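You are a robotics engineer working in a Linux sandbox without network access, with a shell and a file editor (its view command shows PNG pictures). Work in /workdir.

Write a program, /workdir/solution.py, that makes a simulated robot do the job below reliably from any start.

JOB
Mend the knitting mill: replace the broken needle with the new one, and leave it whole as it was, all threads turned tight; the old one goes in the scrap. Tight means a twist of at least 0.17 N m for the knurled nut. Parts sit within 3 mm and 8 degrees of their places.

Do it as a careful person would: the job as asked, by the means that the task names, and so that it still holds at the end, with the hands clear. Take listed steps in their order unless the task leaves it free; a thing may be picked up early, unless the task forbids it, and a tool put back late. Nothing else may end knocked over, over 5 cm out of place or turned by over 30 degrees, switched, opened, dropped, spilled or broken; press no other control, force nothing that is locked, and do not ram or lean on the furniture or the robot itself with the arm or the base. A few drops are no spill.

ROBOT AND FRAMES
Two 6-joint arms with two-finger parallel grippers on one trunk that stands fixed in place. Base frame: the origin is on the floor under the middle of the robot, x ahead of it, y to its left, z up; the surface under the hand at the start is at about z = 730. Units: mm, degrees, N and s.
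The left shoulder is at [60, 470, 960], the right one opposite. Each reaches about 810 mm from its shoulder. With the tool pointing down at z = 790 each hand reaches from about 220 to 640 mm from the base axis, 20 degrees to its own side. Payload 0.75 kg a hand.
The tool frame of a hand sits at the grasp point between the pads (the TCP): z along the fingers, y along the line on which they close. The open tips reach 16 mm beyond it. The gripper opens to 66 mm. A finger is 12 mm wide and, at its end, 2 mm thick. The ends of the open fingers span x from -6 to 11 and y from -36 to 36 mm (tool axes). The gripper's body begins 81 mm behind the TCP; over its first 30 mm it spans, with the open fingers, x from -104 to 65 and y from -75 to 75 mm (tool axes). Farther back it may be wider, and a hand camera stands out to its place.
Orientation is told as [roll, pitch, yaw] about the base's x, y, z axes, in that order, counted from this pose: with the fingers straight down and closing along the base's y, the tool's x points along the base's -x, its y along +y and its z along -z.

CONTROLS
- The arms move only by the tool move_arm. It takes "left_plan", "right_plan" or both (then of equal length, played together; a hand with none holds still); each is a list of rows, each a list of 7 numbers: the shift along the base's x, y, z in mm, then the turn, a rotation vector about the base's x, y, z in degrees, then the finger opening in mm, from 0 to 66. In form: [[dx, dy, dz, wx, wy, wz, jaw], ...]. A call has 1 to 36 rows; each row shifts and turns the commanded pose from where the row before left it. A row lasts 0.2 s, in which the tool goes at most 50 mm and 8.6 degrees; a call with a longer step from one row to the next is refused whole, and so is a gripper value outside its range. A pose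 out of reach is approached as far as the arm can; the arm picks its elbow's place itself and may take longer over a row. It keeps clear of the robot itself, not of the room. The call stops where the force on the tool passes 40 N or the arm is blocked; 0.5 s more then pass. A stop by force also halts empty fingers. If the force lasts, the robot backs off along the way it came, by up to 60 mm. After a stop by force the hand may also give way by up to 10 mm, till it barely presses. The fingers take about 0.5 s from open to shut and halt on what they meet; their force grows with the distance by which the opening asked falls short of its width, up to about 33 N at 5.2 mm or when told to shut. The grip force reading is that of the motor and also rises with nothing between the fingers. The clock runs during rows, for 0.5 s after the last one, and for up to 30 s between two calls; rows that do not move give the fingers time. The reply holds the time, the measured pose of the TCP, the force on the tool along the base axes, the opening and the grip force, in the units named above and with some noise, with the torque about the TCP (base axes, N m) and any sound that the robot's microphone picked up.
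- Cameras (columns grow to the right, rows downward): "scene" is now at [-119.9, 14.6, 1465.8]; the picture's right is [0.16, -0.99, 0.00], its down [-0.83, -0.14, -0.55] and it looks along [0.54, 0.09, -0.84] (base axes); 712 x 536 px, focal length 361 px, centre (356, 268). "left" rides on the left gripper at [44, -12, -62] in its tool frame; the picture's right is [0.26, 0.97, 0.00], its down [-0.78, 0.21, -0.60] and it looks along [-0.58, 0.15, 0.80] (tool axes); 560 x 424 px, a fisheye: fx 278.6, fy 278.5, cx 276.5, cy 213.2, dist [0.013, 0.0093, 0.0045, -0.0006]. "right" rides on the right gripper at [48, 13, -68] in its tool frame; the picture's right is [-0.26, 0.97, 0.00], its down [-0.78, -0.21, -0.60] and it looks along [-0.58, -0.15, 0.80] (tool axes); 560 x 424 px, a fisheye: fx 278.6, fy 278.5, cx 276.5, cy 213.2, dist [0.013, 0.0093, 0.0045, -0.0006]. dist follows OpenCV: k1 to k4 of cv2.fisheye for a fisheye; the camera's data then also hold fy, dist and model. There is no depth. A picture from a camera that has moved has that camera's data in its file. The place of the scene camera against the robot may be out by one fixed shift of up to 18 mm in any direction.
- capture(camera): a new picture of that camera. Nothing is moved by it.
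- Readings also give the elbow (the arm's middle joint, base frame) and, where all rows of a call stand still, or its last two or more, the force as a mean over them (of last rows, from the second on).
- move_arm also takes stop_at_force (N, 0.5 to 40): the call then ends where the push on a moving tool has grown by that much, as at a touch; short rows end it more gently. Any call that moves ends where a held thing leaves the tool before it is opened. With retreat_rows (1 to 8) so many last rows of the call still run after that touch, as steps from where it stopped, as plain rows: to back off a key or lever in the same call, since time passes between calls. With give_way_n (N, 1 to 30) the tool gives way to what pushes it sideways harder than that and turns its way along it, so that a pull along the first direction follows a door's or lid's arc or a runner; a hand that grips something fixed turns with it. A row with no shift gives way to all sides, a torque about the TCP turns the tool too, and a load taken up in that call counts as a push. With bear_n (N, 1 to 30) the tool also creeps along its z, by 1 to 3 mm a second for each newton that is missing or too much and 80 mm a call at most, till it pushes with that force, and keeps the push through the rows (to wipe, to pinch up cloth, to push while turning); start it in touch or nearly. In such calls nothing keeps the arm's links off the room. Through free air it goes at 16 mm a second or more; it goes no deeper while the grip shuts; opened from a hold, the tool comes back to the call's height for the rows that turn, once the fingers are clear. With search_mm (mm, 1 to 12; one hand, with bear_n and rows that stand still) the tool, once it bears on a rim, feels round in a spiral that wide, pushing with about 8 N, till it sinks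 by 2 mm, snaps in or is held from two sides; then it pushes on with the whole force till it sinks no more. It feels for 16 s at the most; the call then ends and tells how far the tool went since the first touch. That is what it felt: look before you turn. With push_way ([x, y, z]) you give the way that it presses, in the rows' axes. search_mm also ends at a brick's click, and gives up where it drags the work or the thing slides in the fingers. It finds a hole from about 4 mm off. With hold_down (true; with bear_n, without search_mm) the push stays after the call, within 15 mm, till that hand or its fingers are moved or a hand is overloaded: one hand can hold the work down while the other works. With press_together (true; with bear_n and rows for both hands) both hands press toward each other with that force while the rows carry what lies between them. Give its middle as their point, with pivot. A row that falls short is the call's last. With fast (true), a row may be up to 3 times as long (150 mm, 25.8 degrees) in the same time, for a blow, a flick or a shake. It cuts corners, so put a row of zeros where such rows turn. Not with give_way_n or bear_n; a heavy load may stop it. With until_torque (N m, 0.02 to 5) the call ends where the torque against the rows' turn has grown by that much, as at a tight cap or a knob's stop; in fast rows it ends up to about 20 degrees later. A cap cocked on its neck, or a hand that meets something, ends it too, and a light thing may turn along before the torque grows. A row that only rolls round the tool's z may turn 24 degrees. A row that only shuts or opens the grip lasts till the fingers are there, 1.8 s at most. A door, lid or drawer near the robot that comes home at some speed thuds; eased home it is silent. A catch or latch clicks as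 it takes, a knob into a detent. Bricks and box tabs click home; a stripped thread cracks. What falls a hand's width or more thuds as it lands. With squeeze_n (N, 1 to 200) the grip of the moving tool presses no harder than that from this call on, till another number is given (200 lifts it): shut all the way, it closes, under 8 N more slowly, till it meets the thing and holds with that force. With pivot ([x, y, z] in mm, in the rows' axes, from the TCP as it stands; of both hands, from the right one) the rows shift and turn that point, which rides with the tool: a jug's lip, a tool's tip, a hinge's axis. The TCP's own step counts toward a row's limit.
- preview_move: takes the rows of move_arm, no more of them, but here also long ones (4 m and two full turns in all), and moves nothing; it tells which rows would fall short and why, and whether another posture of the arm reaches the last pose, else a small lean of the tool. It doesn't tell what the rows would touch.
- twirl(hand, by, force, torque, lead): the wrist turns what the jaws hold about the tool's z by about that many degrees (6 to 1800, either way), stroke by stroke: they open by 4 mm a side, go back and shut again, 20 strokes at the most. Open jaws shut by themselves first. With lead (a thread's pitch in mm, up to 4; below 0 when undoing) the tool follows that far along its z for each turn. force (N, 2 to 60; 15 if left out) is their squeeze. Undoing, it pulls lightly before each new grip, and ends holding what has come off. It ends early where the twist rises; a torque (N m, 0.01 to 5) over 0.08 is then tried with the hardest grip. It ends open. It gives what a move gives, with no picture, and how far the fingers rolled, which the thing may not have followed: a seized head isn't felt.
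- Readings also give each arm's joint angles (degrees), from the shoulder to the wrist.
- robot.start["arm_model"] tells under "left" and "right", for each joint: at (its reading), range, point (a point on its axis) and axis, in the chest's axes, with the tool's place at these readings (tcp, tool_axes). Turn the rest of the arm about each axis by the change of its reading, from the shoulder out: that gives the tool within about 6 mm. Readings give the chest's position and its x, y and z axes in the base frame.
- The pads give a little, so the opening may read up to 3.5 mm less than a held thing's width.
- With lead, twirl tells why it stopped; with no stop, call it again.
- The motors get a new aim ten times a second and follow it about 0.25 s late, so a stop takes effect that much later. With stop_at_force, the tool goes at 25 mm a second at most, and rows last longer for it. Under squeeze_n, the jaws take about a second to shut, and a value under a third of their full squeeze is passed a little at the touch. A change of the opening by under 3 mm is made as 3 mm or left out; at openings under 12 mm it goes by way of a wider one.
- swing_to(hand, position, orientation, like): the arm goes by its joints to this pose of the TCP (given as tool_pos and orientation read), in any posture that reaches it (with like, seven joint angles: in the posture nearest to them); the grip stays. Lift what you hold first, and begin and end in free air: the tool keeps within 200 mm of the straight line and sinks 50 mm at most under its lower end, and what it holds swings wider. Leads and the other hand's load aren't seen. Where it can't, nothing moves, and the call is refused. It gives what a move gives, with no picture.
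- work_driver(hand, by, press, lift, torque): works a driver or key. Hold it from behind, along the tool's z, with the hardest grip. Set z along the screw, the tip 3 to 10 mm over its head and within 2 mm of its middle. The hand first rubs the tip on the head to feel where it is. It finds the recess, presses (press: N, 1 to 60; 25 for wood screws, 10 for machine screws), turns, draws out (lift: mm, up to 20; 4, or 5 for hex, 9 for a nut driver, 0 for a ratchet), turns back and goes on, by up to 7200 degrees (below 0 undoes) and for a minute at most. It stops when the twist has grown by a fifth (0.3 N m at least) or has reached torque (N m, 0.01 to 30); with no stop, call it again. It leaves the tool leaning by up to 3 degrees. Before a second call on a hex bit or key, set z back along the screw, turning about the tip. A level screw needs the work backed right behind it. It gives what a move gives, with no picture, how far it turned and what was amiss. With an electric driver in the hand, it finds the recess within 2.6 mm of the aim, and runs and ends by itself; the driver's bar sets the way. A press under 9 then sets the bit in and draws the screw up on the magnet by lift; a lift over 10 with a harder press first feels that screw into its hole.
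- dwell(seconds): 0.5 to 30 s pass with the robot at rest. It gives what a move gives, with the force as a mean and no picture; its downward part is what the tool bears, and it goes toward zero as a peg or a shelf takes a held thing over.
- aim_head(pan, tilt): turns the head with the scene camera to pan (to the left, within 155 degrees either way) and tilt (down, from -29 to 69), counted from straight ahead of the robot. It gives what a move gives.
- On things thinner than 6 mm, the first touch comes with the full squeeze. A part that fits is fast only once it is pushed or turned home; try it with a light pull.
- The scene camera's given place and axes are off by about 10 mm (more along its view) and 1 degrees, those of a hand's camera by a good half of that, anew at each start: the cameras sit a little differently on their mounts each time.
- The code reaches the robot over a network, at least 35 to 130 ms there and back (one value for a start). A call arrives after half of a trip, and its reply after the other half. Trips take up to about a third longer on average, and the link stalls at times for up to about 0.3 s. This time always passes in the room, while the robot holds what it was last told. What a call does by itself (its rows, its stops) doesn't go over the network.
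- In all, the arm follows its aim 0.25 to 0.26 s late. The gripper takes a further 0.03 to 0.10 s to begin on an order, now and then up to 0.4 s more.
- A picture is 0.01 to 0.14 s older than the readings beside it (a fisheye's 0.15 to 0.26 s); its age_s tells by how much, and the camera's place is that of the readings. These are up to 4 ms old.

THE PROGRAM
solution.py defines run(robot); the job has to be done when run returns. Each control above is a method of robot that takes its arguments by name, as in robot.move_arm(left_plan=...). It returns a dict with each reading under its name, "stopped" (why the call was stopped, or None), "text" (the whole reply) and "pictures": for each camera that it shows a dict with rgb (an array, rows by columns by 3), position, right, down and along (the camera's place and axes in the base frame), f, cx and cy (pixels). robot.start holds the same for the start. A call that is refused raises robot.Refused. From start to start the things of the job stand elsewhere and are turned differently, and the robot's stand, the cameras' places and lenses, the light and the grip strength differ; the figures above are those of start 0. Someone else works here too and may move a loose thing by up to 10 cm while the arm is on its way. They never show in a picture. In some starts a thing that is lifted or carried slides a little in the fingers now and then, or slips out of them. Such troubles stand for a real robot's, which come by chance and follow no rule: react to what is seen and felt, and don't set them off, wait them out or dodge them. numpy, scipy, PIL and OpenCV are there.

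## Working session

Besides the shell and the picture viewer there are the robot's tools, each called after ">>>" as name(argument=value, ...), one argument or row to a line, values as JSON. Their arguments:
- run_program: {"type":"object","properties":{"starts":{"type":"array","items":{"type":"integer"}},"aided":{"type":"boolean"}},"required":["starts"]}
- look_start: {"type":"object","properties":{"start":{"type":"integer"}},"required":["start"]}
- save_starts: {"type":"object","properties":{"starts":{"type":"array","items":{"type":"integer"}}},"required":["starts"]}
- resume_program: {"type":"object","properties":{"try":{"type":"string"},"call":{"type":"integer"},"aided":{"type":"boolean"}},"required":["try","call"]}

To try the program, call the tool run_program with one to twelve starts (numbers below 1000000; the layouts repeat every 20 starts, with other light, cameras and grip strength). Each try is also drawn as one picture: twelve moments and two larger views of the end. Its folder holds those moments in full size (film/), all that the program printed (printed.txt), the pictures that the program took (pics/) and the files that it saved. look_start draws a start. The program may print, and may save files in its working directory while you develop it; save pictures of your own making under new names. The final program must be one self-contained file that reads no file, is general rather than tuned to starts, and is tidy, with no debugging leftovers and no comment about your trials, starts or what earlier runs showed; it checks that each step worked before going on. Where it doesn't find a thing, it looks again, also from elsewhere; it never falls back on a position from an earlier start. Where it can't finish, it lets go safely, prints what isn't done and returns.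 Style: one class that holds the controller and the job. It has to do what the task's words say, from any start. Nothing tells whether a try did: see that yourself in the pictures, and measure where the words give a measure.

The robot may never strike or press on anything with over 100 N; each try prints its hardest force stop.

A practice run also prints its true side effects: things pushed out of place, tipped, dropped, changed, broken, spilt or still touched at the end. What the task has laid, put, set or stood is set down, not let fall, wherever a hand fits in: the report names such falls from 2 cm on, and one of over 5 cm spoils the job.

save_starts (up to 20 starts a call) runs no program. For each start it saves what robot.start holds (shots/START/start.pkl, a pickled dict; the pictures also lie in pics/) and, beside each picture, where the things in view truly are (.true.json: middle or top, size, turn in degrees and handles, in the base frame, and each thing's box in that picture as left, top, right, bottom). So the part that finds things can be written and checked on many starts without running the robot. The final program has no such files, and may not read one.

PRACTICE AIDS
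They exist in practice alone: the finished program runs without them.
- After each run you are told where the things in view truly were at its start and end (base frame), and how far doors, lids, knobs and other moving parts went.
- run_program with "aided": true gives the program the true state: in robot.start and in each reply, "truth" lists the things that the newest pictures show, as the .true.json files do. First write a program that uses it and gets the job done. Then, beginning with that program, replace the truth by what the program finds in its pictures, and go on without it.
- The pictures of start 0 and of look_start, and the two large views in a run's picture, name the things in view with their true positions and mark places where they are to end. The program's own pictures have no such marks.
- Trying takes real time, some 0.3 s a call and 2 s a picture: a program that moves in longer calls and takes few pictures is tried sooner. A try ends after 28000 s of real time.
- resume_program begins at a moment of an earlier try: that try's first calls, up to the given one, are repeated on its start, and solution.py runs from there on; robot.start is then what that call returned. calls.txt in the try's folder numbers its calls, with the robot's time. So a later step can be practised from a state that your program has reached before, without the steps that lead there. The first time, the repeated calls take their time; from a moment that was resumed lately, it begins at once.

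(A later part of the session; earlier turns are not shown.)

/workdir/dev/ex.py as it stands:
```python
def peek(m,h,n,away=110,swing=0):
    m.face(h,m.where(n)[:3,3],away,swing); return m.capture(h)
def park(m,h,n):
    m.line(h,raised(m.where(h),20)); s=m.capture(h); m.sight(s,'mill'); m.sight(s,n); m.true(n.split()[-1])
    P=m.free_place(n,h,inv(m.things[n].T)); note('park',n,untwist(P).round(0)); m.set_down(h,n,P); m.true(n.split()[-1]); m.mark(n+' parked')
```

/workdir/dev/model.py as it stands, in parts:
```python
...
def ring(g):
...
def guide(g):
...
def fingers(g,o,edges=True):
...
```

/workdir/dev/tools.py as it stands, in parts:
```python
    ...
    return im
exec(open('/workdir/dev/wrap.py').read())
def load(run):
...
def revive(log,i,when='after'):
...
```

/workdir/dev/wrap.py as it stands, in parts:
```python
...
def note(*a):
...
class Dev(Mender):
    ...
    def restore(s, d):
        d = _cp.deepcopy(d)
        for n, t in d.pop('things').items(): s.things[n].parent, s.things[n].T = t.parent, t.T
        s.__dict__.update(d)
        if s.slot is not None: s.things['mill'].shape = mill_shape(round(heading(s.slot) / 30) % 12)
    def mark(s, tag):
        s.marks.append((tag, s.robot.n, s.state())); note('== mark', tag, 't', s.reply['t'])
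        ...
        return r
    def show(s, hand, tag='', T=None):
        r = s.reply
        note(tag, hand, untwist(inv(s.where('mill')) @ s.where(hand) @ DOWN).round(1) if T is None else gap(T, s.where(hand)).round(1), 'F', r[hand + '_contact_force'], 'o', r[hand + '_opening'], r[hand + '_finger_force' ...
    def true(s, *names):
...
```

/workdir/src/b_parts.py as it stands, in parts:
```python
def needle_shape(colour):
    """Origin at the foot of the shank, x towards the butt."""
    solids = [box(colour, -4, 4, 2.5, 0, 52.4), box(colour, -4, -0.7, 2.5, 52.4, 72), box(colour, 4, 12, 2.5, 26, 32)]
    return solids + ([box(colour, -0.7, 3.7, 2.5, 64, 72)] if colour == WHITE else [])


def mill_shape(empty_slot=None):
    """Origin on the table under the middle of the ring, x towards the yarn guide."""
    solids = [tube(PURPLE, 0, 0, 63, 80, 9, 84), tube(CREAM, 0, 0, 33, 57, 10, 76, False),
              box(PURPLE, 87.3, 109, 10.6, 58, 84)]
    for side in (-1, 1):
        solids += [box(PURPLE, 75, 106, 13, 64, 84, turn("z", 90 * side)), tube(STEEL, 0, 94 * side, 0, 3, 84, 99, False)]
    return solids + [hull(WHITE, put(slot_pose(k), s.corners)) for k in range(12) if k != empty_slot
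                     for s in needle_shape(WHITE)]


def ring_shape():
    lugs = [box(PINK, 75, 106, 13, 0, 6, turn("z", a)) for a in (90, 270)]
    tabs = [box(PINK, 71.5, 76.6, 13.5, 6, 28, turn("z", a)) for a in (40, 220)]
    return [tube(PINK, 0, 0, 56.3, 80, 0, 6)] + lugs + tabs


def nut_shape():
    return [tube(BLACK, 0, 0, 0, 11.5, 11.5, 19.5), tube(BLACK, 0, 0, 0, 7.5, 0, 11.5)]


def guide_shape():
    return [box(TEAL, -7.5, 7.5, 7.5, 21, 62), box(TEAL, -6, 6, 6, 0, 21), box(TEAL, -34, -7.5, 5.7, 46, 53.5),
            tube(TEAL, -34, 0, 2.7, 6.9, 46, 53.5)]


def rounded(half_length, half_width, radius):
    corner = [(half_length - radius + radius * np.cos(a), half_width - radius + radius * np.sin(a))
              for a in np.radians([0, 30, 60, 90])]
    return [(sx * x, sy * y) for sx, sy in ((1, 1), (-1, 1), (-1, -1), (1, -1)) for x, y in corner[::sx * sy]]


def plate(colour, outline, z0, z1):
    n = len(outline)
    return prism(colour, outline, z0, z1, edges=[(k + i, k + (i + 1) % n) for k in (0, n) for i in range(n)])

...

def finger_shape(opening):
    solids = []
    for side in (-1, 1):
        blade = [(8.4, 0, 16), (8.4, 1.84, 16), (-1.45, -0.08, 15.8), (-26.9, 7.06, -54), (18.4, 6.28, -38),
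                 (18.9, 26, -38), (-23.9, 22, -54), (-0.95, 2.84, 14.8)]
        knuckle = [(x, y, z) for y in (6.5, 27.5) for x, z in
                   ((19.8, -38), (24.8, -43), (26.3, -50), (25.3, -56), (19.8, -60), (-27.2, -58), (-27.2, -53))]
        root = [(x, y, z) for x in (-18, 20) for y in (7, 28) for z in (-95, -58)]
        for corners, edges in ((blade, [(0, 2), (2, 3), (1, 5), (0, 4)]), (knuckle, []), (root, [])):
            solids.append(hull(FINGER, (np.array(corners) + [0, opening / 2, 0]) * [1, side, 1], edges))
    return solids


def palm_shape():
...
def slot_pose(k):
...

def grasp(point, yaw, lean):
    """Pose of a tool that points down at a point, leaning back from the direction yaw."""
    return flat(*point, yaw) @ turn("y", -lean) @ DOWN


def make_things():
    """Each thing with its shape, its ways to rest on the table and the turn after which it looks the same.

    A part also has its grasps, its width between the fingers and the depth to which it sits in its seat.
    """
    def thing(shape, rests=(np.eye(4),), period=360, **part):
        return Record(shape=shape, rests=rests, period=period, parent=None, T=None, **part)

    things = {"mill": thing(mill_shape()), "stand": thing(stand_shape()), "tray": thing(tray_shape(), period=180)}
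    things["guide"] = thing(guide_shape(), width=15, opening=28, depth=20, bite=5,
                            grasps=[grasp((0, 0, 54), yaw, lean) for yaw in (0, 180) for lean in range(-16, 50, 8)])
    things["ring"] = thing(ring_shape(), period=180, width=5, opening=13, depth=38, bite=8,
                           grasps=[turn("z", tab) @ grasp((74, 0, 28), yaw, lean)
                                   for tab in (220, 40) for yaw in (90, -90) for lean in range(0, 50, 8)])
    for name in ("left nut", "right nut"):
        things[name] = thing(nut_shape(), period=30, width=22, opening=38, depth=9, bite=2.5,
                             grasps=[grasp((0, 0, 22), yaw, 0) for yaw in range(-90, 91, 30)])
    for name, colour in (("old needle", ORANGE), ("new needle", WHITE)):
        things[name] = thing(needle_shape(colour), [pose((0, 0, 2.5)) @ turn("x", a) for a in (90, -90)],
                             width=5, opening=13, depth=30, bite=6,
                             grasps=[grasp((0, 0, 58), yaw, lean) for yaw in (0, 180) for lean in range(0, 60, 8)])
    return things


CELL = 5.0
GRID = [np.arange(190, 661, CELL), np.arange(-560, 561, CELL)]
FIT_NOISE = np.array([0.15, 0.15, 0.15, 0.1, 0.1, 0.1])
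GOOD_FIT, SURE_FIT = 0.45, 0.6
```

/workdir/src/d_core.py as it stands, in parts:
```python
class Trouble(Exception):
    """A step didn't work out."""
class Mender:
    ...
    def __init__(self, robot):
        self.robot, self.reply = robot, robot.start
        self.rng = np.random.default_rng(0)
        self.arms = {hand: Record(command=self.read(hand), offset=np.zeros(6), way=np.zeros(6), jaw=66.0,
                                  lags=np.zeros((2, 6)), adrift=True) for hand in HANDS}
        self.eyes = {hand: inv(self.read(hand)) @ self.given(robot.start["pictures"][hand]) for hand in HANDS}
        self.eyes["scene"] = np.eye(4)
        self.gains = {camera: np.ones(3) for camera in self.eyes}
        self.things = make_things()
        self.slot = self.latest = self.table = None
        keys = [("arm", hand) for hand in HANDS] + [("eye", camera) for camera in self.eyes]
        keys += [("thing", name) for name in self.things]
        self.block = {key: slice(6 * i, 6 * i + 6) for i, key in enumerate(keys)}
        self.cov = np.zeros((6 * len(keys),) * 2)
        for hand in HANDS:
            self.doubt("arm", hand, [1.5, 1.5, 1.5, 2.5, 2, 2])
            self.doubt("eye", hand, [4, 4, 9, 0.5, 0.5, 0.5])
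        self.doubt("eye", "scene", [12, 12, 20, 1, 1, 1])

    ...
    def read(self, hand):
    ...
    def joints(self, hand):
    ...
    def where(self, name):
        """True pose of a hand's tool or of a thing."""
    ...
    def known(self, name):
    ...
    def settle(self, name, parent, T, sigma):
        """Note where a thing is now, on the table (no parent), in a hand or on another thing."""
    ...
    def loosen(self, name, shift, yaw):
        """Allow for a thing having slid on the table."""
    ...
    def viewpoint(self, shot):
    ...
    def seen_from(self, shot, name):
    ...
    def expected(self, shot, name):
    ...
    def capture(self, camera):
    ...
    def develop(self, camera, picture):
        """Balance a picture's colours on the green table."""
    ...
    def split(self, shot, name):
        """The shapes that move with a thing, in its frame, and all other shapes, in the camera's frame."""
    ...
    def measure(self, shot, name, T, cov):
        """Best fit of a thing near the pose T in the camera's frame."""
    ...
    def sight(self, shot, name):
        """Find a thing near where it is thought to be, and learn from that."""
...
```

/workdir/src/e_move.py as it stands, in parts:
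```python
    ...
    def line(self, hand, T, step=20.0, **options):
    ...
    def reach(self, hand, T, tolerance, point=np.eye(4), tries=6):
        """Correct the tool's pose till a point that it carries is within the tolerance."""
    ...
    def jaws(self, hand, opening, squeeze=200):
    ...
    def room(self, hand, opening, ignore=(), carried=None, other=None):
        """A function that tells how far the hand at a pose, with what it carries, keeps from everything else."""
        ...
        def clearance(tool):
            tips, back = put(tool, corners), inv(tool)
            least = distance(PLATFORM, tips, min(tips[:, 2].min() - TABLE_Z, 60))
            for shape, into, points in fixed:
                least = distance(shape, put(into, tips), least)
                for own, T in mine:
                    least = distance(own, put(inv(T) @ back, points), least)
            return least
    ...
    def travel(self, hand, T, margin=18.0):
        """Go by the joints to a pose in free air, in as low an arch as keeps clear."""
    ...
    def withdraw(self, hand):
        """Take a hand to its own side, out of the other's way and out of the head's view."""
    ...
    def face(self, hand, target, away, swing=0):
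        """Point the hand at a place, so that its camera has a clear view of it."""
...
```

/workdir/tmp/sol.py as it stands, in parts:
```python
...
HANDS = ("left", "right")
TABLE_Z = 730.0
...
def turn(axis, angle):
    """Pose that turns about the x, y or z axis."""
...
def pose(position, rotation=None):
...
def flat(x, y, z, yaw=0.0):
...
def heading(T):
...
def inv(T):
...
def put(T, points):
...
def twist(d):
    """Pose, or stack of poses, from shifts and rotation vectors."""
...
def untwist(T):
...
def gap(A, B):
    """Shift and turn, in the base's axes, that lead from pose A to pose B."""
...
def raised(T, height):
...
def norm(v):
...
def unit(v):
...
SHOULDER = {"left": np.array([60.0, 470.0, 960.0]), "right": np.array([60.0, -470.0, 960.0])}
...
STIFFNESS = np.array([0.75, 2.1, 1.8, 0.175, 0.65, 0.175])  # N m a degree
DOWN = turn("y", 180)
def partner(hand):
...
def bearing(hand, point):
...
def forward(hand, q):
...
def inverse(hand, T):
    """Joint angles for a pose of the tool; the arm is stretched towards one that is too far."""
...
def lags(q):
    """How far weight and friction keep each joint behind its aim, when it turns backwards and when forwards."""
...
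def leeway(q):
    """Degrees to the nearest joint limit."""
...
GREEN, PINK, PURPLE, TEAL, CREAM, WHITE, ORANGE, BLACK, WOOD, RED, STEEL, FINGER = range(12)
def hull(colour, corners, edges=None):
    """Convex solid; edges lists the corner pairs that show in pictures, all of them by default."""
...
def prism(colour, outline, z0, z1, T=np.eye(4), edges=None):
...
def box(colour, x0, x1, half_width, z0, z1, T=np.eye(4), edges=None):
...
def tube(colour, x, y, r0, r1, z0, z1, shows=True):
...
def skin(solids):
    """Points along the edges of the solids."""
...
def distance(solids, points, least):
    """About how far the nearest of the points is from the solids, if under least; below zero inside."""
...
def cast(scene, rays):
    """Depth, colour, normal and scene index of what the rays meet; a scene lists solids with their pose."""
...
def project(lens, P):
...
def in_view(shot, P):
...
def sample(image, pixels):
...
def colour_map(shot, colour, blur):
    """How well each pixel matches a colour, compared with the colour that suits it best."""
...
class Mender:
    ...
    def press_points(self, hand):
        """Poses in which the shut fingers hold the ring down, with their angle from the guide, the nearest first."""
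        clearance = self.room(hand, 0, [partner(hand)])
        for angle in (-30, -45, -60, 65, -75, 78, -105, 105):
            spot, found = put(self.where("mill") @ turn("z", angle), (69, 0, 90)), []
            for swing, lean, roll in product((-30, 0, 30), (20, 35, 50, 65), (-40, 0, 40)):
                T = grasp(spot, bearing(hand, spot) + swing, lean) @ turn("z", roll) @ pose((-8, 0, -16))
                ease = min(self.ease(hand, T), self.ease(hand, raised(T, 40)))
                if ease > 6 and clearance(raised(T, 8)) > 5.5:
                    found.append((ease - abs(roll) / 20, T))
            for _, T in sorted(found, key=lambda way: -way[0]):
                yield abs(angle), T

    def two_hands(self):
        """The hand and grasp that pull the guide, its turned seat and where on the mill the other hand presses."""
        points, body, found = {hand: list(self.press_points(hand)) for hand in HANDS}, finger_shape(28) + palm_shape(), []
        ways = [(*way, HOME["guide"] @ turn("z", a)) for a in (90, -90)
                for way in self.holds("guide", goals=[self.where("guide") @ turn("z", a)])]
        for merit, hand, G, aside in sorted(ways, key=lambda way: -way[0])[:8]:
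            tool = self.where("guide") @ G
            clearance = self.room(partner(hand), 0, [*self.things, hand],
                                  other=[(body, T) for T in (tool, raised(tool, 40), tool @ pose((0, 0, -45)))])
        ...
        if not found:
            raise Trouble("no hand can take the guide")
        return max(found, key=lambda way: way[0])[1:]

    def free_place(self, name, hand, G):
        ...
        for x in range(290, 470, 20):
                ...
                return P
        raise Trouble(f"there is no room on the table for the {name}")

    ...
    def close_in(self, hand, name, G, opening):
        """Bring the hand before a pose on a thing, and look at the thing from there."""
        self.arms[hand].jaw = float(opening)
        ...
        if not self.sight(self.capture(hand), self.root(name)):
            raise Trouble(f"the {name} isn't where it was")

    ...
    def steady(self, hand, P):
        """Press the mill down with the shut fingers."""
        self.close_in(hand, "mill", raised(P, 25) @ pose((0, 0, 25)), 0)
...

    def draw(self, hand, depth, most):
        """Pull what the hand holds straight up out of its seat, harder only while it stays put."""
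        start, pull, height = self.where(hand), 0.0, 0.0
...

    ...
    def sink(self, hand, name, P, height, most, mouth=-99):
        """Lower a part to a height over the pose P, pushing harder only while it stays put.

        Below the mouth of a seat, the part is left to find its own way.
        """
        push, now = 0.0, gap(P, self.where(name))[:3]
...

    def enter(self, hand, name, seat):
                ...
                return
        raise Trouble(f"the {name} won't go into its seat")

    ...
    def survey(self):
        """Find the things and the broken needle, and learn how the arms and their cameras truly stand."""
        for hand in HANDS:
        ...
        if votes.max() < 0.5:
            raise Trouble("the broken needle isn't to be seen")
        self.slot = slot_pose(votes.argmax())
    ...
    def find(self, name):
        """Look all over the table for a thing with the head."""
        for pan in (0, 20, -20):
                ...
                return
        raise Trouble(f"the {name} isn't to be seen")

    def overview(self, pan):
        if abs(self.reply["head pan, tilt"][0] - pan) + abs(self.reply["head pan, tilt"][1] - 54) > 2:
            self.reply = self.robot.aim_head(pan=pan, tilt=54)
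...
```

```bash
cd /workdir && cp -r src tmp/src_old && python - <<'E'
p='src/b_parts.py'; s=open(p).read()
a=s.index("def needle_shape"); b=s.index("def finger_shape")
s=s[:a]+'''def needle_shape(colour):
    """Origin at the foot of the shank, x towards the butt."""
    solids = [box(colour, -4, 4, 2.45, 0, 52.3), box(colour, -4, -0.9, 2.45, 52.3, 72), box(colour, 4, 12, 2.45, 29, 33.5)]
    return solids + ([box(colour, -0.9, 3.5, 2.45, 64, 72)] if colour == WHITE else [])


def mill_shape(empty_slot=None):
    """Origin on the table under the middle of the ring, x towards the yarn guide."""
    cylinder = [63.4 * turn("z", a)[:2, 0] for a in range(15, 360, 30)]
    solids = [tube(PURPLE, 0, 0, 68, 78.2, 8, 84), plate(CREAM, cylinder, 10, 78), box(PURPLE, 87.2, 109, 10.8, 58, 84)]
    for side in (-1, 1):
        solids += [box(PURPLE, 75, 105.7, 12.7, 63.5, 84, turn("z", 90 * side)),
                   tube(STEEL, 0, 94 * side, 0, 3, 84, 99, False)]
    return solids + [hull(WHITE, put(slot_pose(k), s.corners)) for k in range(12) if k != empty_slot
                     for s in needle_shape(WHITE)]


def ring_shape():
    lugs = [box(PINK, 75, 106, 13, 0, 6, turn("z", a)) for a in (90, 270)]
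    tabs = [box(PINK, 71.3, 76.8, 13.6, 6, 27.5, turn("z", a)) for a in (40, 220)]
    return [tube(PINK, 0, 0, 56.6, 80, 0, 6)] + lugs + tabs


def nut_shape():
    return [tube(BLACK, 0, 0, 0, 11.5, 11.5, 20), tube(BLACK, 0, 0, 0, 7.5, 0, 11.5)]


def guide_shape():
    return [box(TEAL, -7.6, 7.6, 7.6, 20.3, 62), box(TEAL, -6.1, 6.1, 6.1, 0, 20.3),
            box(TEAL, -34, -7.6, 5.7, 47.8, 55), tube(TEAL, -34, 0, 2.8, 7, 47.8, 55)]


def rounded(half_length, half_width, radius):
    corner = [(half_length - radius + radius * np.cos(a), half_width - radius + radius * np.sin(a))
              for a in np.radians([0, 30, 60, 90])]
    return [(sx * x, sy * y) for sx, sy in ((1, 1), (-1, 1), (-1, -1), (1, -1)) for x, y in corner[::sx * sy]]


def plate(colour, outline, z0, z1):
    n = len(outline)
    return prism(colour, outline, z0, z1, edges=[(k + i, k + (i + 1) % n) for k in (0, n) for i in range(n)])


def stand_shape():
    return [plate(WOOD, rounded(40, 30, 8), 0, 7.5), box(WOOD, -11, 11, 9.5, 7.5, 28, edges=[])]


def tray_shape():
    outer, inner = rounded(63.4, 43.8, 11), rounded(60.4, 40.8, 8)
    walls = [prism(RED, [outer[i - 1], outer[i], inner[i], inner[i - 1]], 0, 27, edges=[(0, 1), (4, 5)])
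             for i in range(len(outer))]
    return [prism(RED, inner, 0, 3, edges=[])] + walls


'''+s[b:]
a=s.index("HOME = ")
s=s[:a]+'''def grasp(point, yaw, lean):
    """Pose of a tool that points down at a point, leaning back from the direction yaw."""
    return flat(*point, yaw) @ turn("y", -lean) @ DOWN


def lying(shape, T):
    """Pose in which a shape, turned like T, touches a level surface with its middle over the origin."""
    corners = put(T, np.concatenate([s.corners for s in shape]))
    return pose(-np.r_[(corners.min(0) + corners.max(0))[:2] / 2, corners[:, 2].min()]) @ T


def make_things():
    """Each thing with its shape, its ways to rest on the table and the turn after which it looks the same.

    A part also has its grasps, its width and the opening of the fingers for it. Over its seat it has the height
    at which it is clear of all else, that of the seat's mouth, and one at which it has surely found the mouth.
    """
    def thing(shape, rests=(np.eye(4),), period=360, **part):
        return Record(shape=shape, rests=rests, period=period, parent=None, T=None, **part)

    things = {"mill": thing(mill_shape()), "stand": thing(stand_shape(), period=180), "tray": thing(tray_shape(), period=180)}
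    things["guide"] = thing(guide_shape(), width=15, opening=28, clear=20, mouth=20, inside=15,
                            grasps=[grasp((0, 0, 54), yaw, lean) for yaw in (0, 180) for lean in range(-16, 50, 8)])
    things["ring"] = thing(ring_shape(), period=180, width=5, opening=13, clear=38, mouth=15, inside=7,
                           grasps=[turn("z", tab) @ grasp((74, 0, 28), yaw, lean)
                                   for tab in (220, 40) for yaw in (90, -90) for lean in range(0, 50, 8)])
    for name in NUTS:
        things[name] = thing(nut_shape(), period=30, width=22, opening=38, clear=9, mouth=9, inside=6.5,
                             grasps=[grasp((0, 0, 22), yaw, 0) for yaw in range(0, 360, 30)])
    for name, colour in (("old needle", ORANGE), ("new needle", WHITE)):
        shape = needle_shape(colour)
        things[name] = thing(shape, [lying(shape, turn("x", a)) for a in (90, -90)],
                             width=4.5, opening=13, clear=28, mouth=28, inside=22,
                             grasps=[grasp((0, 0, 58), yaw, lean) for yaw in (0, 180) for lean in range(-16, 60, 8)])
    return things


NUTS = ("left nut", "right nut")
HOME = {"ring": pose((0, 0, 84)), "left nut": pose((0, 94, 90)), "right nut": pose((0, -94, 90)),
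        "guide": pose((98, 0, 64))}
IN_STAND = pose((0, 0, 8))
PLATFORM = [box(FINGER, -200, 185, 600, 760, 836)]
PITCH, THREAD, STROKE = 1.0, 6.0, 165
TIGHT = 0.3  # N m
CELL = 5.0
GRID = [np.arange(190, 761, CELL), np.arange(-560, 561, CELL)]
FIT_NOISE = np.array([0.15, 0.15, 0.15, 0.1, 0.1, 0.1])
GOOD_FIT, SURE_FIT = 0.45, 0.6


'''
open(p,'w').write(s)

p='src/e_move.py'; s=open(p).read()
s=s.replace('''            least = distance(PLATFORM, tips, min(tips[:, 2].min() - TABLE_Z, 60))
''','''            height = tips[:, 2] - TABLE_Z
            sheet = np.interp(tips[:, 1], GRID[1][1:], self.sheet) + 0.2 * height - tips[:, 0]
            least = distance(PLATFORM, tips, min(height.min(), np.maximum(sheet - 10, height - 280).min(), 60))
''')
open(p,'w').write(s.rstrip('\n')+'\n\n')
p='src/d_core.py'; s=open(p).read()
s=s.replace("        self.slot = self.latest = self.table = None\n","        self.slot = self.latest = self.table = None\n        self.sheet = np.full(len(GRID[1]) - 1, 600.0)\n")
open(p,'w').write(s.rstrip('\n')+'\n\n')
E
cat > src/f_skill.py <<'E'
    # Planning

    def holds(self, name, parent=None, goals=(), hands=HANDS):
        """The ways to take a part and bring it to one of these poses on a parent, the best first."""
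        thing, ways, found = self.things[name], [], []
        for hand in hands:
            clearance = self.room(hand, thing.opening, (name, partner(hand)), {})

            def ease(T):
                q = inverse(hand, T)
                least = min(leeway(q), leeway(inverse(hand, raised(T, thing.clear + 25))), 24)
                return least - 25 * T[2, 2] - abs(q[5]) / 30 if least > 3 else -np.inf

            for G in [inv(thing.T)] if thing.parent == hand else [] if thing.parent in HANDS else thing.grasps:
                first = [] if thing.parent == hand else [self.where(name) @ G]
                merit = min(map(ease, first), default=99)
                for goal in (goals or [None]) if merit > -np.inf else ():
                    last = [] if goal is None else [self.where(parent) @ goal @ G]
                    flatness = 0 if goal is None else 40 * (1 - abs(goal[2, 2]))
                    ways.append((min([merit, *map(ease, last)]) + flatness, hand, G, goal, first + last, clearance))
        for merit, hand, G, goal, tools, clearance in sorted(ways, key=lambda way: -way[0]):
            if merit == -np.inf or sum(way.merit >= merit + 20 for way in found) >= 4:
                break
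            space = min(clearance(T @ pose((0, 0, -back))) for T in tools for back in (0, 15))
            if space > 0.5:
                found.append(Record(merit=merit + 4 * min(space, 5), hand=hand, G=G, goal=goal))
        return sorted(found, key=lambda way: -way.merit)

    def press_points(self, hand):
        """Poses in which the shut fingers hold the ring down, with their angle from the guide, the nearest first."""
        clearance = self.room(hand, 0, [partner(hand)])
        for angle in (-30, -45, -60, 65, -75, 78, -105, 105):
            spot, found = put(self.where("mill") @ turn("z", angle), (69, 0, 90)), []
            for swing, lean, roll in product((-30, 0, 30), (20, 35, 50, 65), (-40, 0, 40)):
                T = grasp(spot, bearing(hand, spot) + swing, lean) @ turn("z", roll) @ pose((-8, 0, -16))
                ease = min(leeway(inverse(hand, T)), leeway(inverse(hand, raised(T, 40))), 24)
                if ease > 6 and clearance(raised(T, 8)) > 5.5:
                    found.append((ease - abs(roll) / 20, T))
            for _, T in sorted(found, key=lambda way: -way[0]):
                yield abs(angle), T

    def with_helper(self, ways):
        """The way to pull the guide that leaves the other hand the best place to hold the mill down, and that place."""
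        body, found = finger_shape(28) + palm_shape(), []
        points = {hand: list(self.press_points(partner(hand))) for hand in {way.hand for way in ways}}
        for way in ways[:8]:
            tool = self.where("guide") @ way.G
            clearance = self.room(partner(way.hand), 0, [*self.things, way.hand],
                                  other=[(body, T) for T in (tool, raised(tool, 40), tool @ pose((0, 0, -45)))])
            angle, T = next(((a, T) for a, T in points[way.hand] if clearance(T) > 16), (999, None))
            found.append((way.merit - angle / 4, way, None if T is None else inv(self.where("mill")) @ T))
        return max(found, key=lambda choice: choice[0])[1:]

    def free_place(self, hand, name):
        """A pose on the table where the part in the hand can stand, well away from all else."""
        thing, now, found = self.things[name], self.where(name), []
        own, G = skin(thing.shape)[::5] * [1, 1, 0], inv(thing.T)
        others = np.concatenate([put(self.where(n), skin(t.shape)[::5]) for n, t in self.things.items()
                                 if n != name and self.known(n) and t.parent not in HANDS])
        away = ndimage.distance_transform_edt(np.histogram2d(*others[:, :2].T, GRID)[0] == 0) * CELL
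        on_table = ndimage.distance_transform_edt(np.pad(self.table, 1))[1:-1, 1:-1] * CELL
        for x, y, swing in product(range(290, 470, 20), range(-440, 441, 20), (-40, -20, 0, 20, 40)):
            shift = bearing(hand, np.array([x, y, 0])) - bearing(hand, now[:3, 3])
            P = flat(x, y, TABLE_Z, heading(now) + shift + swing)
            cells = tuple(np.digitize(put(P, own)[:, k], GRID[k][1:-1]) for k in (0, 1))
            space = min(away[cells].min(), 2 * on_table[cells].min())
            if space > 25:
                ease = min(leeway(inverse(hand, P @ G)), leeway(inverse(hand, raised(P @ G, 60))), 24)
                if ease > 5:
                    found.append((ease + min(space, 90) / 3 - norm(P[:2, 3] - now[:2, 3]) / 40 - abs(swing) / 20, P))
        clearance = self.room(hand, thing.opening, (name, partner(hand)), {})
        for _, P in sorted(found, key=lambda place: -place[0]):
            if clearance(raised(P @ G, 20)) > 22:
                return P
        raise Trouble(f"there is no room on the table for the {name}")

    # Handling

    def root(self, name):
        parent = self.things[name].parent
        return self.root(parent) if parent in self.things else name

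    def look(self, hand, *names):
        shot = self.capture(hand)
        for name in names:
            if not self.sight(shot, name):
                raise Trouble(f"the {name} isn't where it was")

    def close_in(self, hand, name, G, opening):
        """Bring the hand before a pose on a thing, and look at the thing from there."""
        if self.where(partner(hand))[2, 3] < 990 and self.arms[partner(hand)].jaw:
            self.withdraw(partner(hand))
        self.arms[hand].jaw = float(opening)
        for _ in range(3):
            T = self.where(name) @ G @ pose((0, 0, -45))
            self.travel(hand, T)
            self.look(hand, self.root(name))
            if norm(gap(T, self.where(name) @ G @ pose((0, 0, -45)))[:3]) < 12:
                return

    def check_grip(self, hand, name):
        if abs(self.opening(hand) - self.things[name].width) > 2.5:
            raise Trouble(f"the {name} isn't between the fingers")

    def take_over(self, hand, name, G):
        """Note that the fingers have shut on a part, which squares it but for its place between the pads."""
        off = untwist(inv(self.where(name) @ G) @ self.where(hand)) * [1, 0, 1, 0, 1, 0]
        self.loosen(self.root(name), 1, 0.5)
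        self.settle(name, hand, inv(G @ twist(off)), [0.5, 0.3, 0.5, 0.6, 0.8, 0.6])

    def grip(self, hand, name, G):
        self.close_in(hand, name, G, self.things[name].opening)
        self.reach(hand, self.where(name) @ G @ pose((0, 0, -30)), 1.3)
        self.line(hand, self.where(name) @ G, step=8)
        self.reach(hand, self.where(name) @ G, 1.0, tries=3)
        self.jaws(hand, 0)
        self.check_grip(hand, name)

    def steady(self, hand, P):
        """Press the mill down with the shut fingers."""
        self.close_in(hand, "mill", raised(P, 25) @ pose((0, 0, 25)), 0)
        self.reach(hand, raised(self.where("mill") @ P, 12), 2)
        self.line(hand, raised(self.where("mill") @ P, -2), push=0)
        self.line(hand, raised(self.where(hand), -2), push=11)
        self.loosen("mill", 1, 0.5)

    def draw(self, hand, depth, most):
        """Pull what the hand holds straight up out of its seat, harder only while it stays put."""
        start, pull, height = self.where(hand), 0.0, 0.0
        while height < depth + 4:
            self.line(hand, raised(pose(self.where(hand)[:3, 3], start[:3, :3]), 12 if height > 3.5 else 6), push=-pull)
            before, height = height, gap(start, self.where(hand))[2]
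            pull = 0.0 if height - before > 3.5 else pull + 2.0
            if pull > most:
                self.line(hand, start, push=0)
                return False
        return True

    def lift(self, hand, name, G, most=8):
        """Take the gripped part off the place where it is."""
        thing = self.things[name]
        parent, T = thing.parent, thing.T
        self.take_over(hand, name, G)
        if not self.draw(hand, thing.clear if parent else 5, most):
            self.settle(name, parent, T, np.zeros(6))
            return False
        self.line(hand, raised(self.where(hand), 15))
        self.check_grip(hand, name)
        return True

    def fetch(self, name, parent=None, goals=()):
        """Get a part into a hand that can bring it to one of these poses on a parent."""
        ways = self.holds(name, parent, goals)
        if not ways:
            raise Trouble(f"no hand can carry the {name}")
        if self.things[name].parent not in HANDS:
            self.grip(ways[0].hand, name, ways[0].G)
            if not self.lift(ways[0].hand, name, ways[0].G):
                raise Trouble(f"the {name} won't come")
        return ways[0]

    def sink(self, hand, name, P, height, most, mouth=-99):
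        """Lower a part to a height over the pose P, pushing harder only while it stays put.

        Below the mouth of a seat, the part is left to find its own way.
        """
        push, now = 0.0, gap(P, self.where(name))[:3]
        while now[2] > height + 1:
            aim = pose((*(0.7 * now[:2] * (now[2] < mouth - 3)), now[2] - np.clip(now[2] - height, 4, 7)))
            self.line(hand, aim @ P @ inv(self.things[name].T), push=push)
            before, now = now, gap(P, self.where(name))[:3]
            push += 2.0 * (before[2] - now[2] < 1.5)
            if push > most:
                return False
        return True

    def enter(self, hand, name, seat):
        """Lead a part into the mouth of its seat on the mill, feeling round it if need be."""
        thing = self.things[name]

        def tool(T, height):
            return self.where("mill") @ raised(T, height) @ inv(thing.T)

        self.travel(hand, tool(seat, thing.clear + 16))
        self.look(hand, "mill", name)
        if thing.clear > thing.mouth:
            self.reach(hand, tool(seat, thing.clear + 5), 1.2, thing.T)
        for attempt in range(10):
            shifted = pose(0.8 * np.sqrt(max(attempt - 1, 0)) * turn("z", 137 * attempt)[:3, 0]) @ seat
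            self.line(hand, tool(shifted, thing.mouth + 5))
            self.look(hand, "mill", name)
            self.reach(hand, tool(shifted, thing.mouth + 4), 0.9, thing.T)
            if self.sink(hand, name, self.where("mill") @ shifted, thing.inside, 2, thing.mouth):
                return
        raise Trouble(f"the {name} won't go into its seat")

    def let_go(self, hand, name, parent, T, sigma):
        self.line(hand, self.where(hand), push=0)
        self.jaws(hand, self.things[name].opening)
        self.settle(name, parent, T, sigma)
        self.line(hand, self.where(hand) @ pose((0, 0, -45)), step=10)

    def seat(self, hand, name, seat, most=4):
        """Put the part in the hand into its seat, let go, and see that it sits there."""
        self.enter(hand, name, seat)
        self.sink(hand, name, self.where("mill") @ seat, 0 if most > 4 else 1, most, self.things[name].mouth)
        self.let_go(hand, name, "mill", seat, [1, 1, 2, 1, 1, 1])
        self.look(hand, "mill", name)
        off = untwist(inv(seat) @ self.things[name].T)
        note("seated", name, off.round(1))
        if norm(off[:3]) > 3 or norm(off[3:]) > 5:
            raise Trouble(f"the {name} doesn't sit in its place")
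        self.settle(name, "mill", seat, np.zeros(6))

    def set_down(self, hand, name):
        """Stand the part in the hand on a free place of the table."""
        thing, P = self.things[name], self.free_place(hand, name)
        self.travel(hand, raised(P @ inv(thing.T), 25))
        self.look(hand, name)
        self.line(hand, raised(P @ inv(thing.T), 7))
        self.sink(hand, name, P, -2, 0)
        stands = self.where(name)
        self.let_go(hand, name, None, flat(*stands[:2, 3], TABLE_Z, heading(stands)), [1.5, 1.5, 0, 0, 0, 2])
        self.look(hand, name)

    def regrip(self, hand, name, wrist):
        """Open the fingers round a nut, wind the wrist to an angle and centre them on the nut again."""
        self.jaws(hand, self.things[name].opening)
        self.roll(hand, wrist)
        self.look(hand, "mill")
        T = forward(hand, np.r_[inverse(hand, self.where(name) @ self.things[name].grasps[0])[:5], wrist])
        if norm(gap(self.where(hand), T)[:2]) > 7:
            raise Trouble("the mill has moved")
        self.reach(hand, T, 1.2, tries=3)

    def turn_nut(self, hand, name, wrist, **options):
        """Turn the gripped nut till the wrist is at an angle, and note how high that leaves it on its thread."""
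        before = self.joints(hand)[5]
        done = self.roll(hand, wrist, **options)
        height = (inv(HOME[name]) @ self.things[name].T)[2, 3] - PITCH * (self.joints(hand)[5] - before) / 360
        self.things[name].T = raised(HOME[name], np.clip(height, 0, THREAD))
        self.loosen("mill", 1, 0.5)
        return done

    def wrist_torque(self, hand):
        arm = self.arms[hand]
        return STIFFNESS[5] * (inverse(hand, arm.command) - self.joints(hand) - lags(self.joints(hand))[1])[5]

E
cat > src/g_job.py <<'E'
    # Finding

    def overview(self, pan):
        if abs(self.reply["head pan, tilt"][0] - pan) + abs(self.reply["head pan, tilt"][1] - 54) > 2:
            self.reply = self.robot.aim_head(pan=pan, tilt=54)
            self.reply = self.robot.dwell(seconds=0.5)
        if self.latest is None or self.latest[0] != self.reply["t"]:
            self.latest = self.reply["t"], self.capture("scene")
        return self.latest[1]

    def find(self, name):
        """Look all over the table for a thing with the head."""
        for pan in (0, 20, -20):
            if self.spot(self.overview(pan), name):
                return
        raise Trouble(f"the {name} isn't to be seen")

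    def map_table(self):
        """Note where the head sees the bare table or things that it knows, and where the sheet stands behind them."""
        shot = self.overview(0)
        cells = np.stack(np.meshgrid(*[edges[1:] - CELL / 2 for edges in GRID], TABLE_Z, indexing="ij"), -1)[:, :, 0]
        C = put(inv(self.viewpoint(shot)), cells)
        colour = cast(self.split(shot, None)[1], unit(C.reshape(-1, 3)))[1].reshape(C.shape[:2])
        green = sample(colour_map(shot, GREEN, 1.5), project(shot.lens, C)) > 0.4
        self.table = ndimage.binary_closing(green | (colour != GREEN) & (colour != FINGER), iterations=3)
        ends = np.where(self.table, cells[..., 0], 0).max(0)
        self.sheet = np.where(ndimage.minimum_filter1d(ends, 21) > 450, ends, 800)

    def orange_slots(self, shot):
        stems = np.array([put(slot_pose(k), [(-2, 0, z) for z in range(48, 72, 3)]) for k in range(12)])
        C = put(self.seen_from(shot, "mill"), stems)
        image = ndimage.maximum_filter(colour_map(shot, ORANGE, 0.5), 3)
        return (sample(image, project(shot.lens, C)) * in_view(shot, C)).mean(1)

    def inspect(self, name, away=100):
        """Take a close picture of a thing with the nearer hand."""
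        middle = put(self.where(name), skin(self.things[name].shape).mean(0))
        hand = min(HANDS, key=lambda h: norm(middle - SHOULDER[h]))
        self.withdraw(partner(hand))
        self.arms[hand].jaw = 60.0
        self.face(hand, middle, away, 30)
        return self.capture(hand)

    # The job

    def survey(self):
        """Find the things and the broken needle, and learn how the arms and their cameras truly stand."""
        for hand in HANDS:
            self.sight(self.develop(hand, self.robot.start["pictures"][hand]), hand)
        for hand in HANDS:
            self.withdraw(hand)
        for part, T in HOME.items():
            self.settle(part, "mill", T, np.zeros(6))
        self.settle("new needle", "stand", IN_STAND, np.zeros(6))
        for name in ("mill", "tray", "stand"):
            self.find(name)
        votes = np.zeros(12)
        for hand in HANDS:
            for swing, opening in ((-35, 24), (45, 50)):
                self.arms[hand].jaw = float(opening)
                self.face(hand, put(self.where("mill"), (0, 0, 100)), 140, swing)
                shot = self.capture(hand)
                self.sight(shot, hand)
                if self.sight(shot, "mill"):
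                    votes += self.orange_slots(shot)
            self.withdraw(hand)
        if votes.max() < 0.5:
            raise Trouble("the broken needle isn't to be seen")
        self.map_table()
        self.slot = slot_pose(votes.argmax())
        self.things["mill"].shape = mill_shape(votes.argmax())
        self.settle("old needle", "mill", self.slot, np.zeros(6))

    def turn_guide_aside(self, name):
        """Pull the yarn guide and park it in its own socket, turned away from the ring."""
        seats = [HOME[name] @ turn("z", a) for a in (90, -90)]
        if self.things[name].parent == "mill" and abs(heading(self.things[name].T)) < 45:
            ways = self.holds(name, "mill", seats)
            if not ways:
                raise Trouble("no hand can take the guide")
            way, P = self.with_helper(ways)
            helper = partner(way.hand)
            if P is not None:
                self.steady(helper, P)
            self.grip(way.hand, name, way.G)
            if not self.lift(way.hand, name, way.G, 24):
                raise Trouble("the guide won't come")
            if P is not None:
                self.line(helper, raised(self.where(helper), 30), push=0)
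                self.arms[helper].jaw = 30.0
                self.withdraw(helper)
        way = self.fetch(name, "mill", seats)
        self.seat(way.hand, name, way.goal, 2)

    def undo_nut(self, name):
        thing = self.things[name]
        if thing.parent == "mill":
            ways = self.holds(name)
            if not ways:
                raise Trouble(f"no hand can take the {name}")
            hand = ways[0].hand
            self.close_in(hand, name, ways[0].G, thing.opening)
            self.line(hand, self.where(name) @ ways[0].G, step=8)
            for _ in range(12):
                self.regrip(hand, name, STROKE)
                self.jaws(hand, 0)
                self.check_grip(hand, name)
                self.turn_nut(hand, name, -STROKE)
                if (inv(HOME[name]) @ thing.T)[2, 3] > THREAD - 0.1:
                    G = flat(0, 0, 0, heading(inv(self.where(name)) @ self.where(hand) @ DOWN)) @ thing.grasps[0]
                    if self.lift(hand, name, G, 2):
                        break
            else:
                raise Trouble(f"the {name} won't come off")
        if thing.parent in HANDS:
            self.set_down(thing.parent, name)

    def take_ring_off(self, name):
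        if self.things[name].parent:
            self.set_down(self.fetch(name).hand, name)

    def scrap_needle(self, name):
        """Stand the broken needle's foot in the tray, tilted as far as the hand allows, and let go."""
        thing = self.things[name]
        lays = [lying(thing.shape, turn("y", sign * tilt)) for tilt in (30, 45, 60) for sign in (1, -1)]
        lays = [pose((36 * np.sign(T[0, 2]) * (abs(T[0, 2]) - 1), 0, 0)) @ T for T in lays]
        way = self.fetch(name, "tray", [flat(0, 0, 3, end + yaw) @ T for T in lays for end in (0, 180) for yaw in range(-60, 61, 20)])
        hand = way.hand
        self.travel(hand, raised(self.where("tray") @ way.goal @ inv(thing.T), 50))
        self.look(hand, "tray", name)
        P = self.where("tray") @ way.goal
        self.line(hand, raised(P @ inv(thing.T), 8))
        self.sink(hand, name, P, -2, 0)
        self.let_go(hand, name, "tray", None, np.zeros(6))
        shot = self.capture(hand)
        floor = put(self.seen_from(shot, "tray"), np.mgrid[-56:57, -37:38, 6:7].reshape(3, -1).T)
        count = (sample(colour_map(shot, ORANGE, 0.5), project(shot.lens, floor)[None])[0] * in_view(shot, floor) > 0.6).sum()
        note("orange", count)
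        if count < 60:
            raise Trouble("the old needle isn't in the tray")

    def fit_needle(self, name):
        thing = self.things[name]
        if thing.parent == "stand":
            shot, fits = self.inspect(name, 80), []
            for yaw in (0, 180):
                thing.T = IN_STAND @ turn("z", yaw)
                fits.append((self.measure(shot, "stand", *self.expected(shot, "stand")).share, yaw))
            note("stand", fits)
            thing.T = IN_STAND @ turn("z", max(fits)[1])
            if not self.sight(shot, "stand"):
                raise Trouble("the stand isn't where it was")
        self.seat(self.fetch(name, "mill", [self.slot]).hand, name, self.slot)

    def fit_ring(self, name):
        way = self.fetch(name, "mill", [HOME[name], HOME[name] @ turn("z", 180)])
        self.seat(way.hand, name, way.goal)

    def do_up_nut(self, name):
        thing = self.things[name]
        way = self.fetch(name, "mill", [HOME[name] @ turn("z", a) for a in range(0, 360, 30)])
        hand = way.hand
        self.enter(hand, name, way.goal)
        self.settle(name, "mill", raised(HOME[name], THREAD), np.zeros(6))
        self.turn_nut(hand, name, STROKE)
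        self.show(hand, "first")
        self.mark("nut started")
        for k in range(10):
            self.regrip(hand, name, -STROKE)
            self.true("nut")
            self.arms[hand].jaw = 0.0
            self.line(hand, raised(self.where(hand), -1), push=1, squeeze_n=8, rest=3)
            self.show(hand, "shut")
            self.mark("shut %d" % k)
            done = self.turn_nut(hand, name, STROKE, until_torque=0.1)
            self.show(hand, "stroke %s %s %.0f" % (done, self.reply[hand + "_moment"], self.joints(hand)[5]))
            if not done:
                break
        self.regrip(hand, name, -60)
        self.true("nut", "mill")
        self.jaws(hand, 0)
        self.mark("tighten")
        for k in range(30):
            self.roll(hand, inverse(hand, self.arms[hand].command)[5] + 2)
            note("torque", round(self.wrist_torque(hand), 2), self.reply[hand + "_moment"], self.joints(hand)[5].round(1))
            if self.wrist_torque(hand) > TIGHT:
                break
        self.jaws(hand, thing.opening)
        self.line(hand, raised(self.where(hand), 45))
        self.look(hand, "mill")
        self.true("nut", "mill")

    def fit_guide(self, name):
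        self.seat(self.fetch(name, "mill", [HOME[name]]).hand, name, HOME[name], 20)
E
python - <<'E'
p='/workdir/dev/wrap.py'; s=open(p).read()
s=s.replace("    def show(s,","""    def line(s, hand, T, *a, **k):
        import sys; fr = sys._getframe(1); r = super().line(hand, T, *a, **k); who = fr.f_code.co_name
        if who == 'sink': note('  sink', k['push'], untwist(inv(fr.f_locals['P']) @ s.where(fr.f_locals['name'])).round(1), s.reply[hand + '_contact_force'])
        if who == 'draw': note('  draw', k['push'], gap(fr.f_locals['start'], s.where(hand)).round(1), s.reply[hand + '_contact_force'], s.opening(hand))
        return r
    def sink(s, hand, name, P, *a, **k):
        note('sink', name, a, untwist(inv(P) @ s.where(name)).round(1)); return super().sink(hand, name, P, *a, **k)
    def grip(s, hand, name, G):
        note('grip', hand, name, untwist(G @ DOWN).round(0), inverse(hand, s.where(name) @ G).round(0)); return super().grip(hand, name, G)
    def show(s,""")
s=s.replace("        s.__dict__.update(d)\n","        s.__dict__.update(d)\n        if 'sheet' not in d: s.sheet = np.full(len(GRID[1]) - 1, 600.0); s.table = np.pad(s.table, ((0, 20), (0, 0))) if s.table is not None else None\n")
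open(p,'w').write(s)
E
echo "" > dev/ex.py
cat > dev/s8.py <<'E'
def script(m):
    m.things['old needle'].parent='tray'; m.loosen('stand',8,5)
    for f,n in ((m.fit_needle,'new needle'),(m.fit_ring,'ring'),(m.do_up_nut,'left nut')):
        f(n); m.mark(n+' done')
E
python dev/build.py dev/s8.py 026 scrapped; python - <<'E'
import sys; sys.path.insert(0,'/workdir/dev')
from tools import *
log=load('026'); m,shot=revive(log,13); m.restore(log['marks'][-1][2])
for n,g in (('new needle',[m.slot]),('ring',[HOME['ring'],HOME['ring']@turn('z',180)]),('left nut',[HOME['left nut']@turn('z',a) for a in range(0,360,30)]),('guide',[HOME['guide']])):
    t=time.time(); w=m.holds(n,'mill',g); print(n,len(w),w[0].hand,round(w[0].merit),untwist(w[0].G@DOWN),round(time.time()-t,1))
E
```

```text
resume 026_start0 call 263
new needle 6 right 50 [  0.     0.    58.    25.05  -0.   178.25] 0.1
ring 6 left 60 [ 56.69  47.57  28.    -0.    -0.   -50.  ] 0.1
left nut 4 left 69 [   0.    0.   22.   -0.   -0. -150.] 0.1
guide 4 left 64 [  0.   0.  54.   0. -24.   0.] 0.0
```

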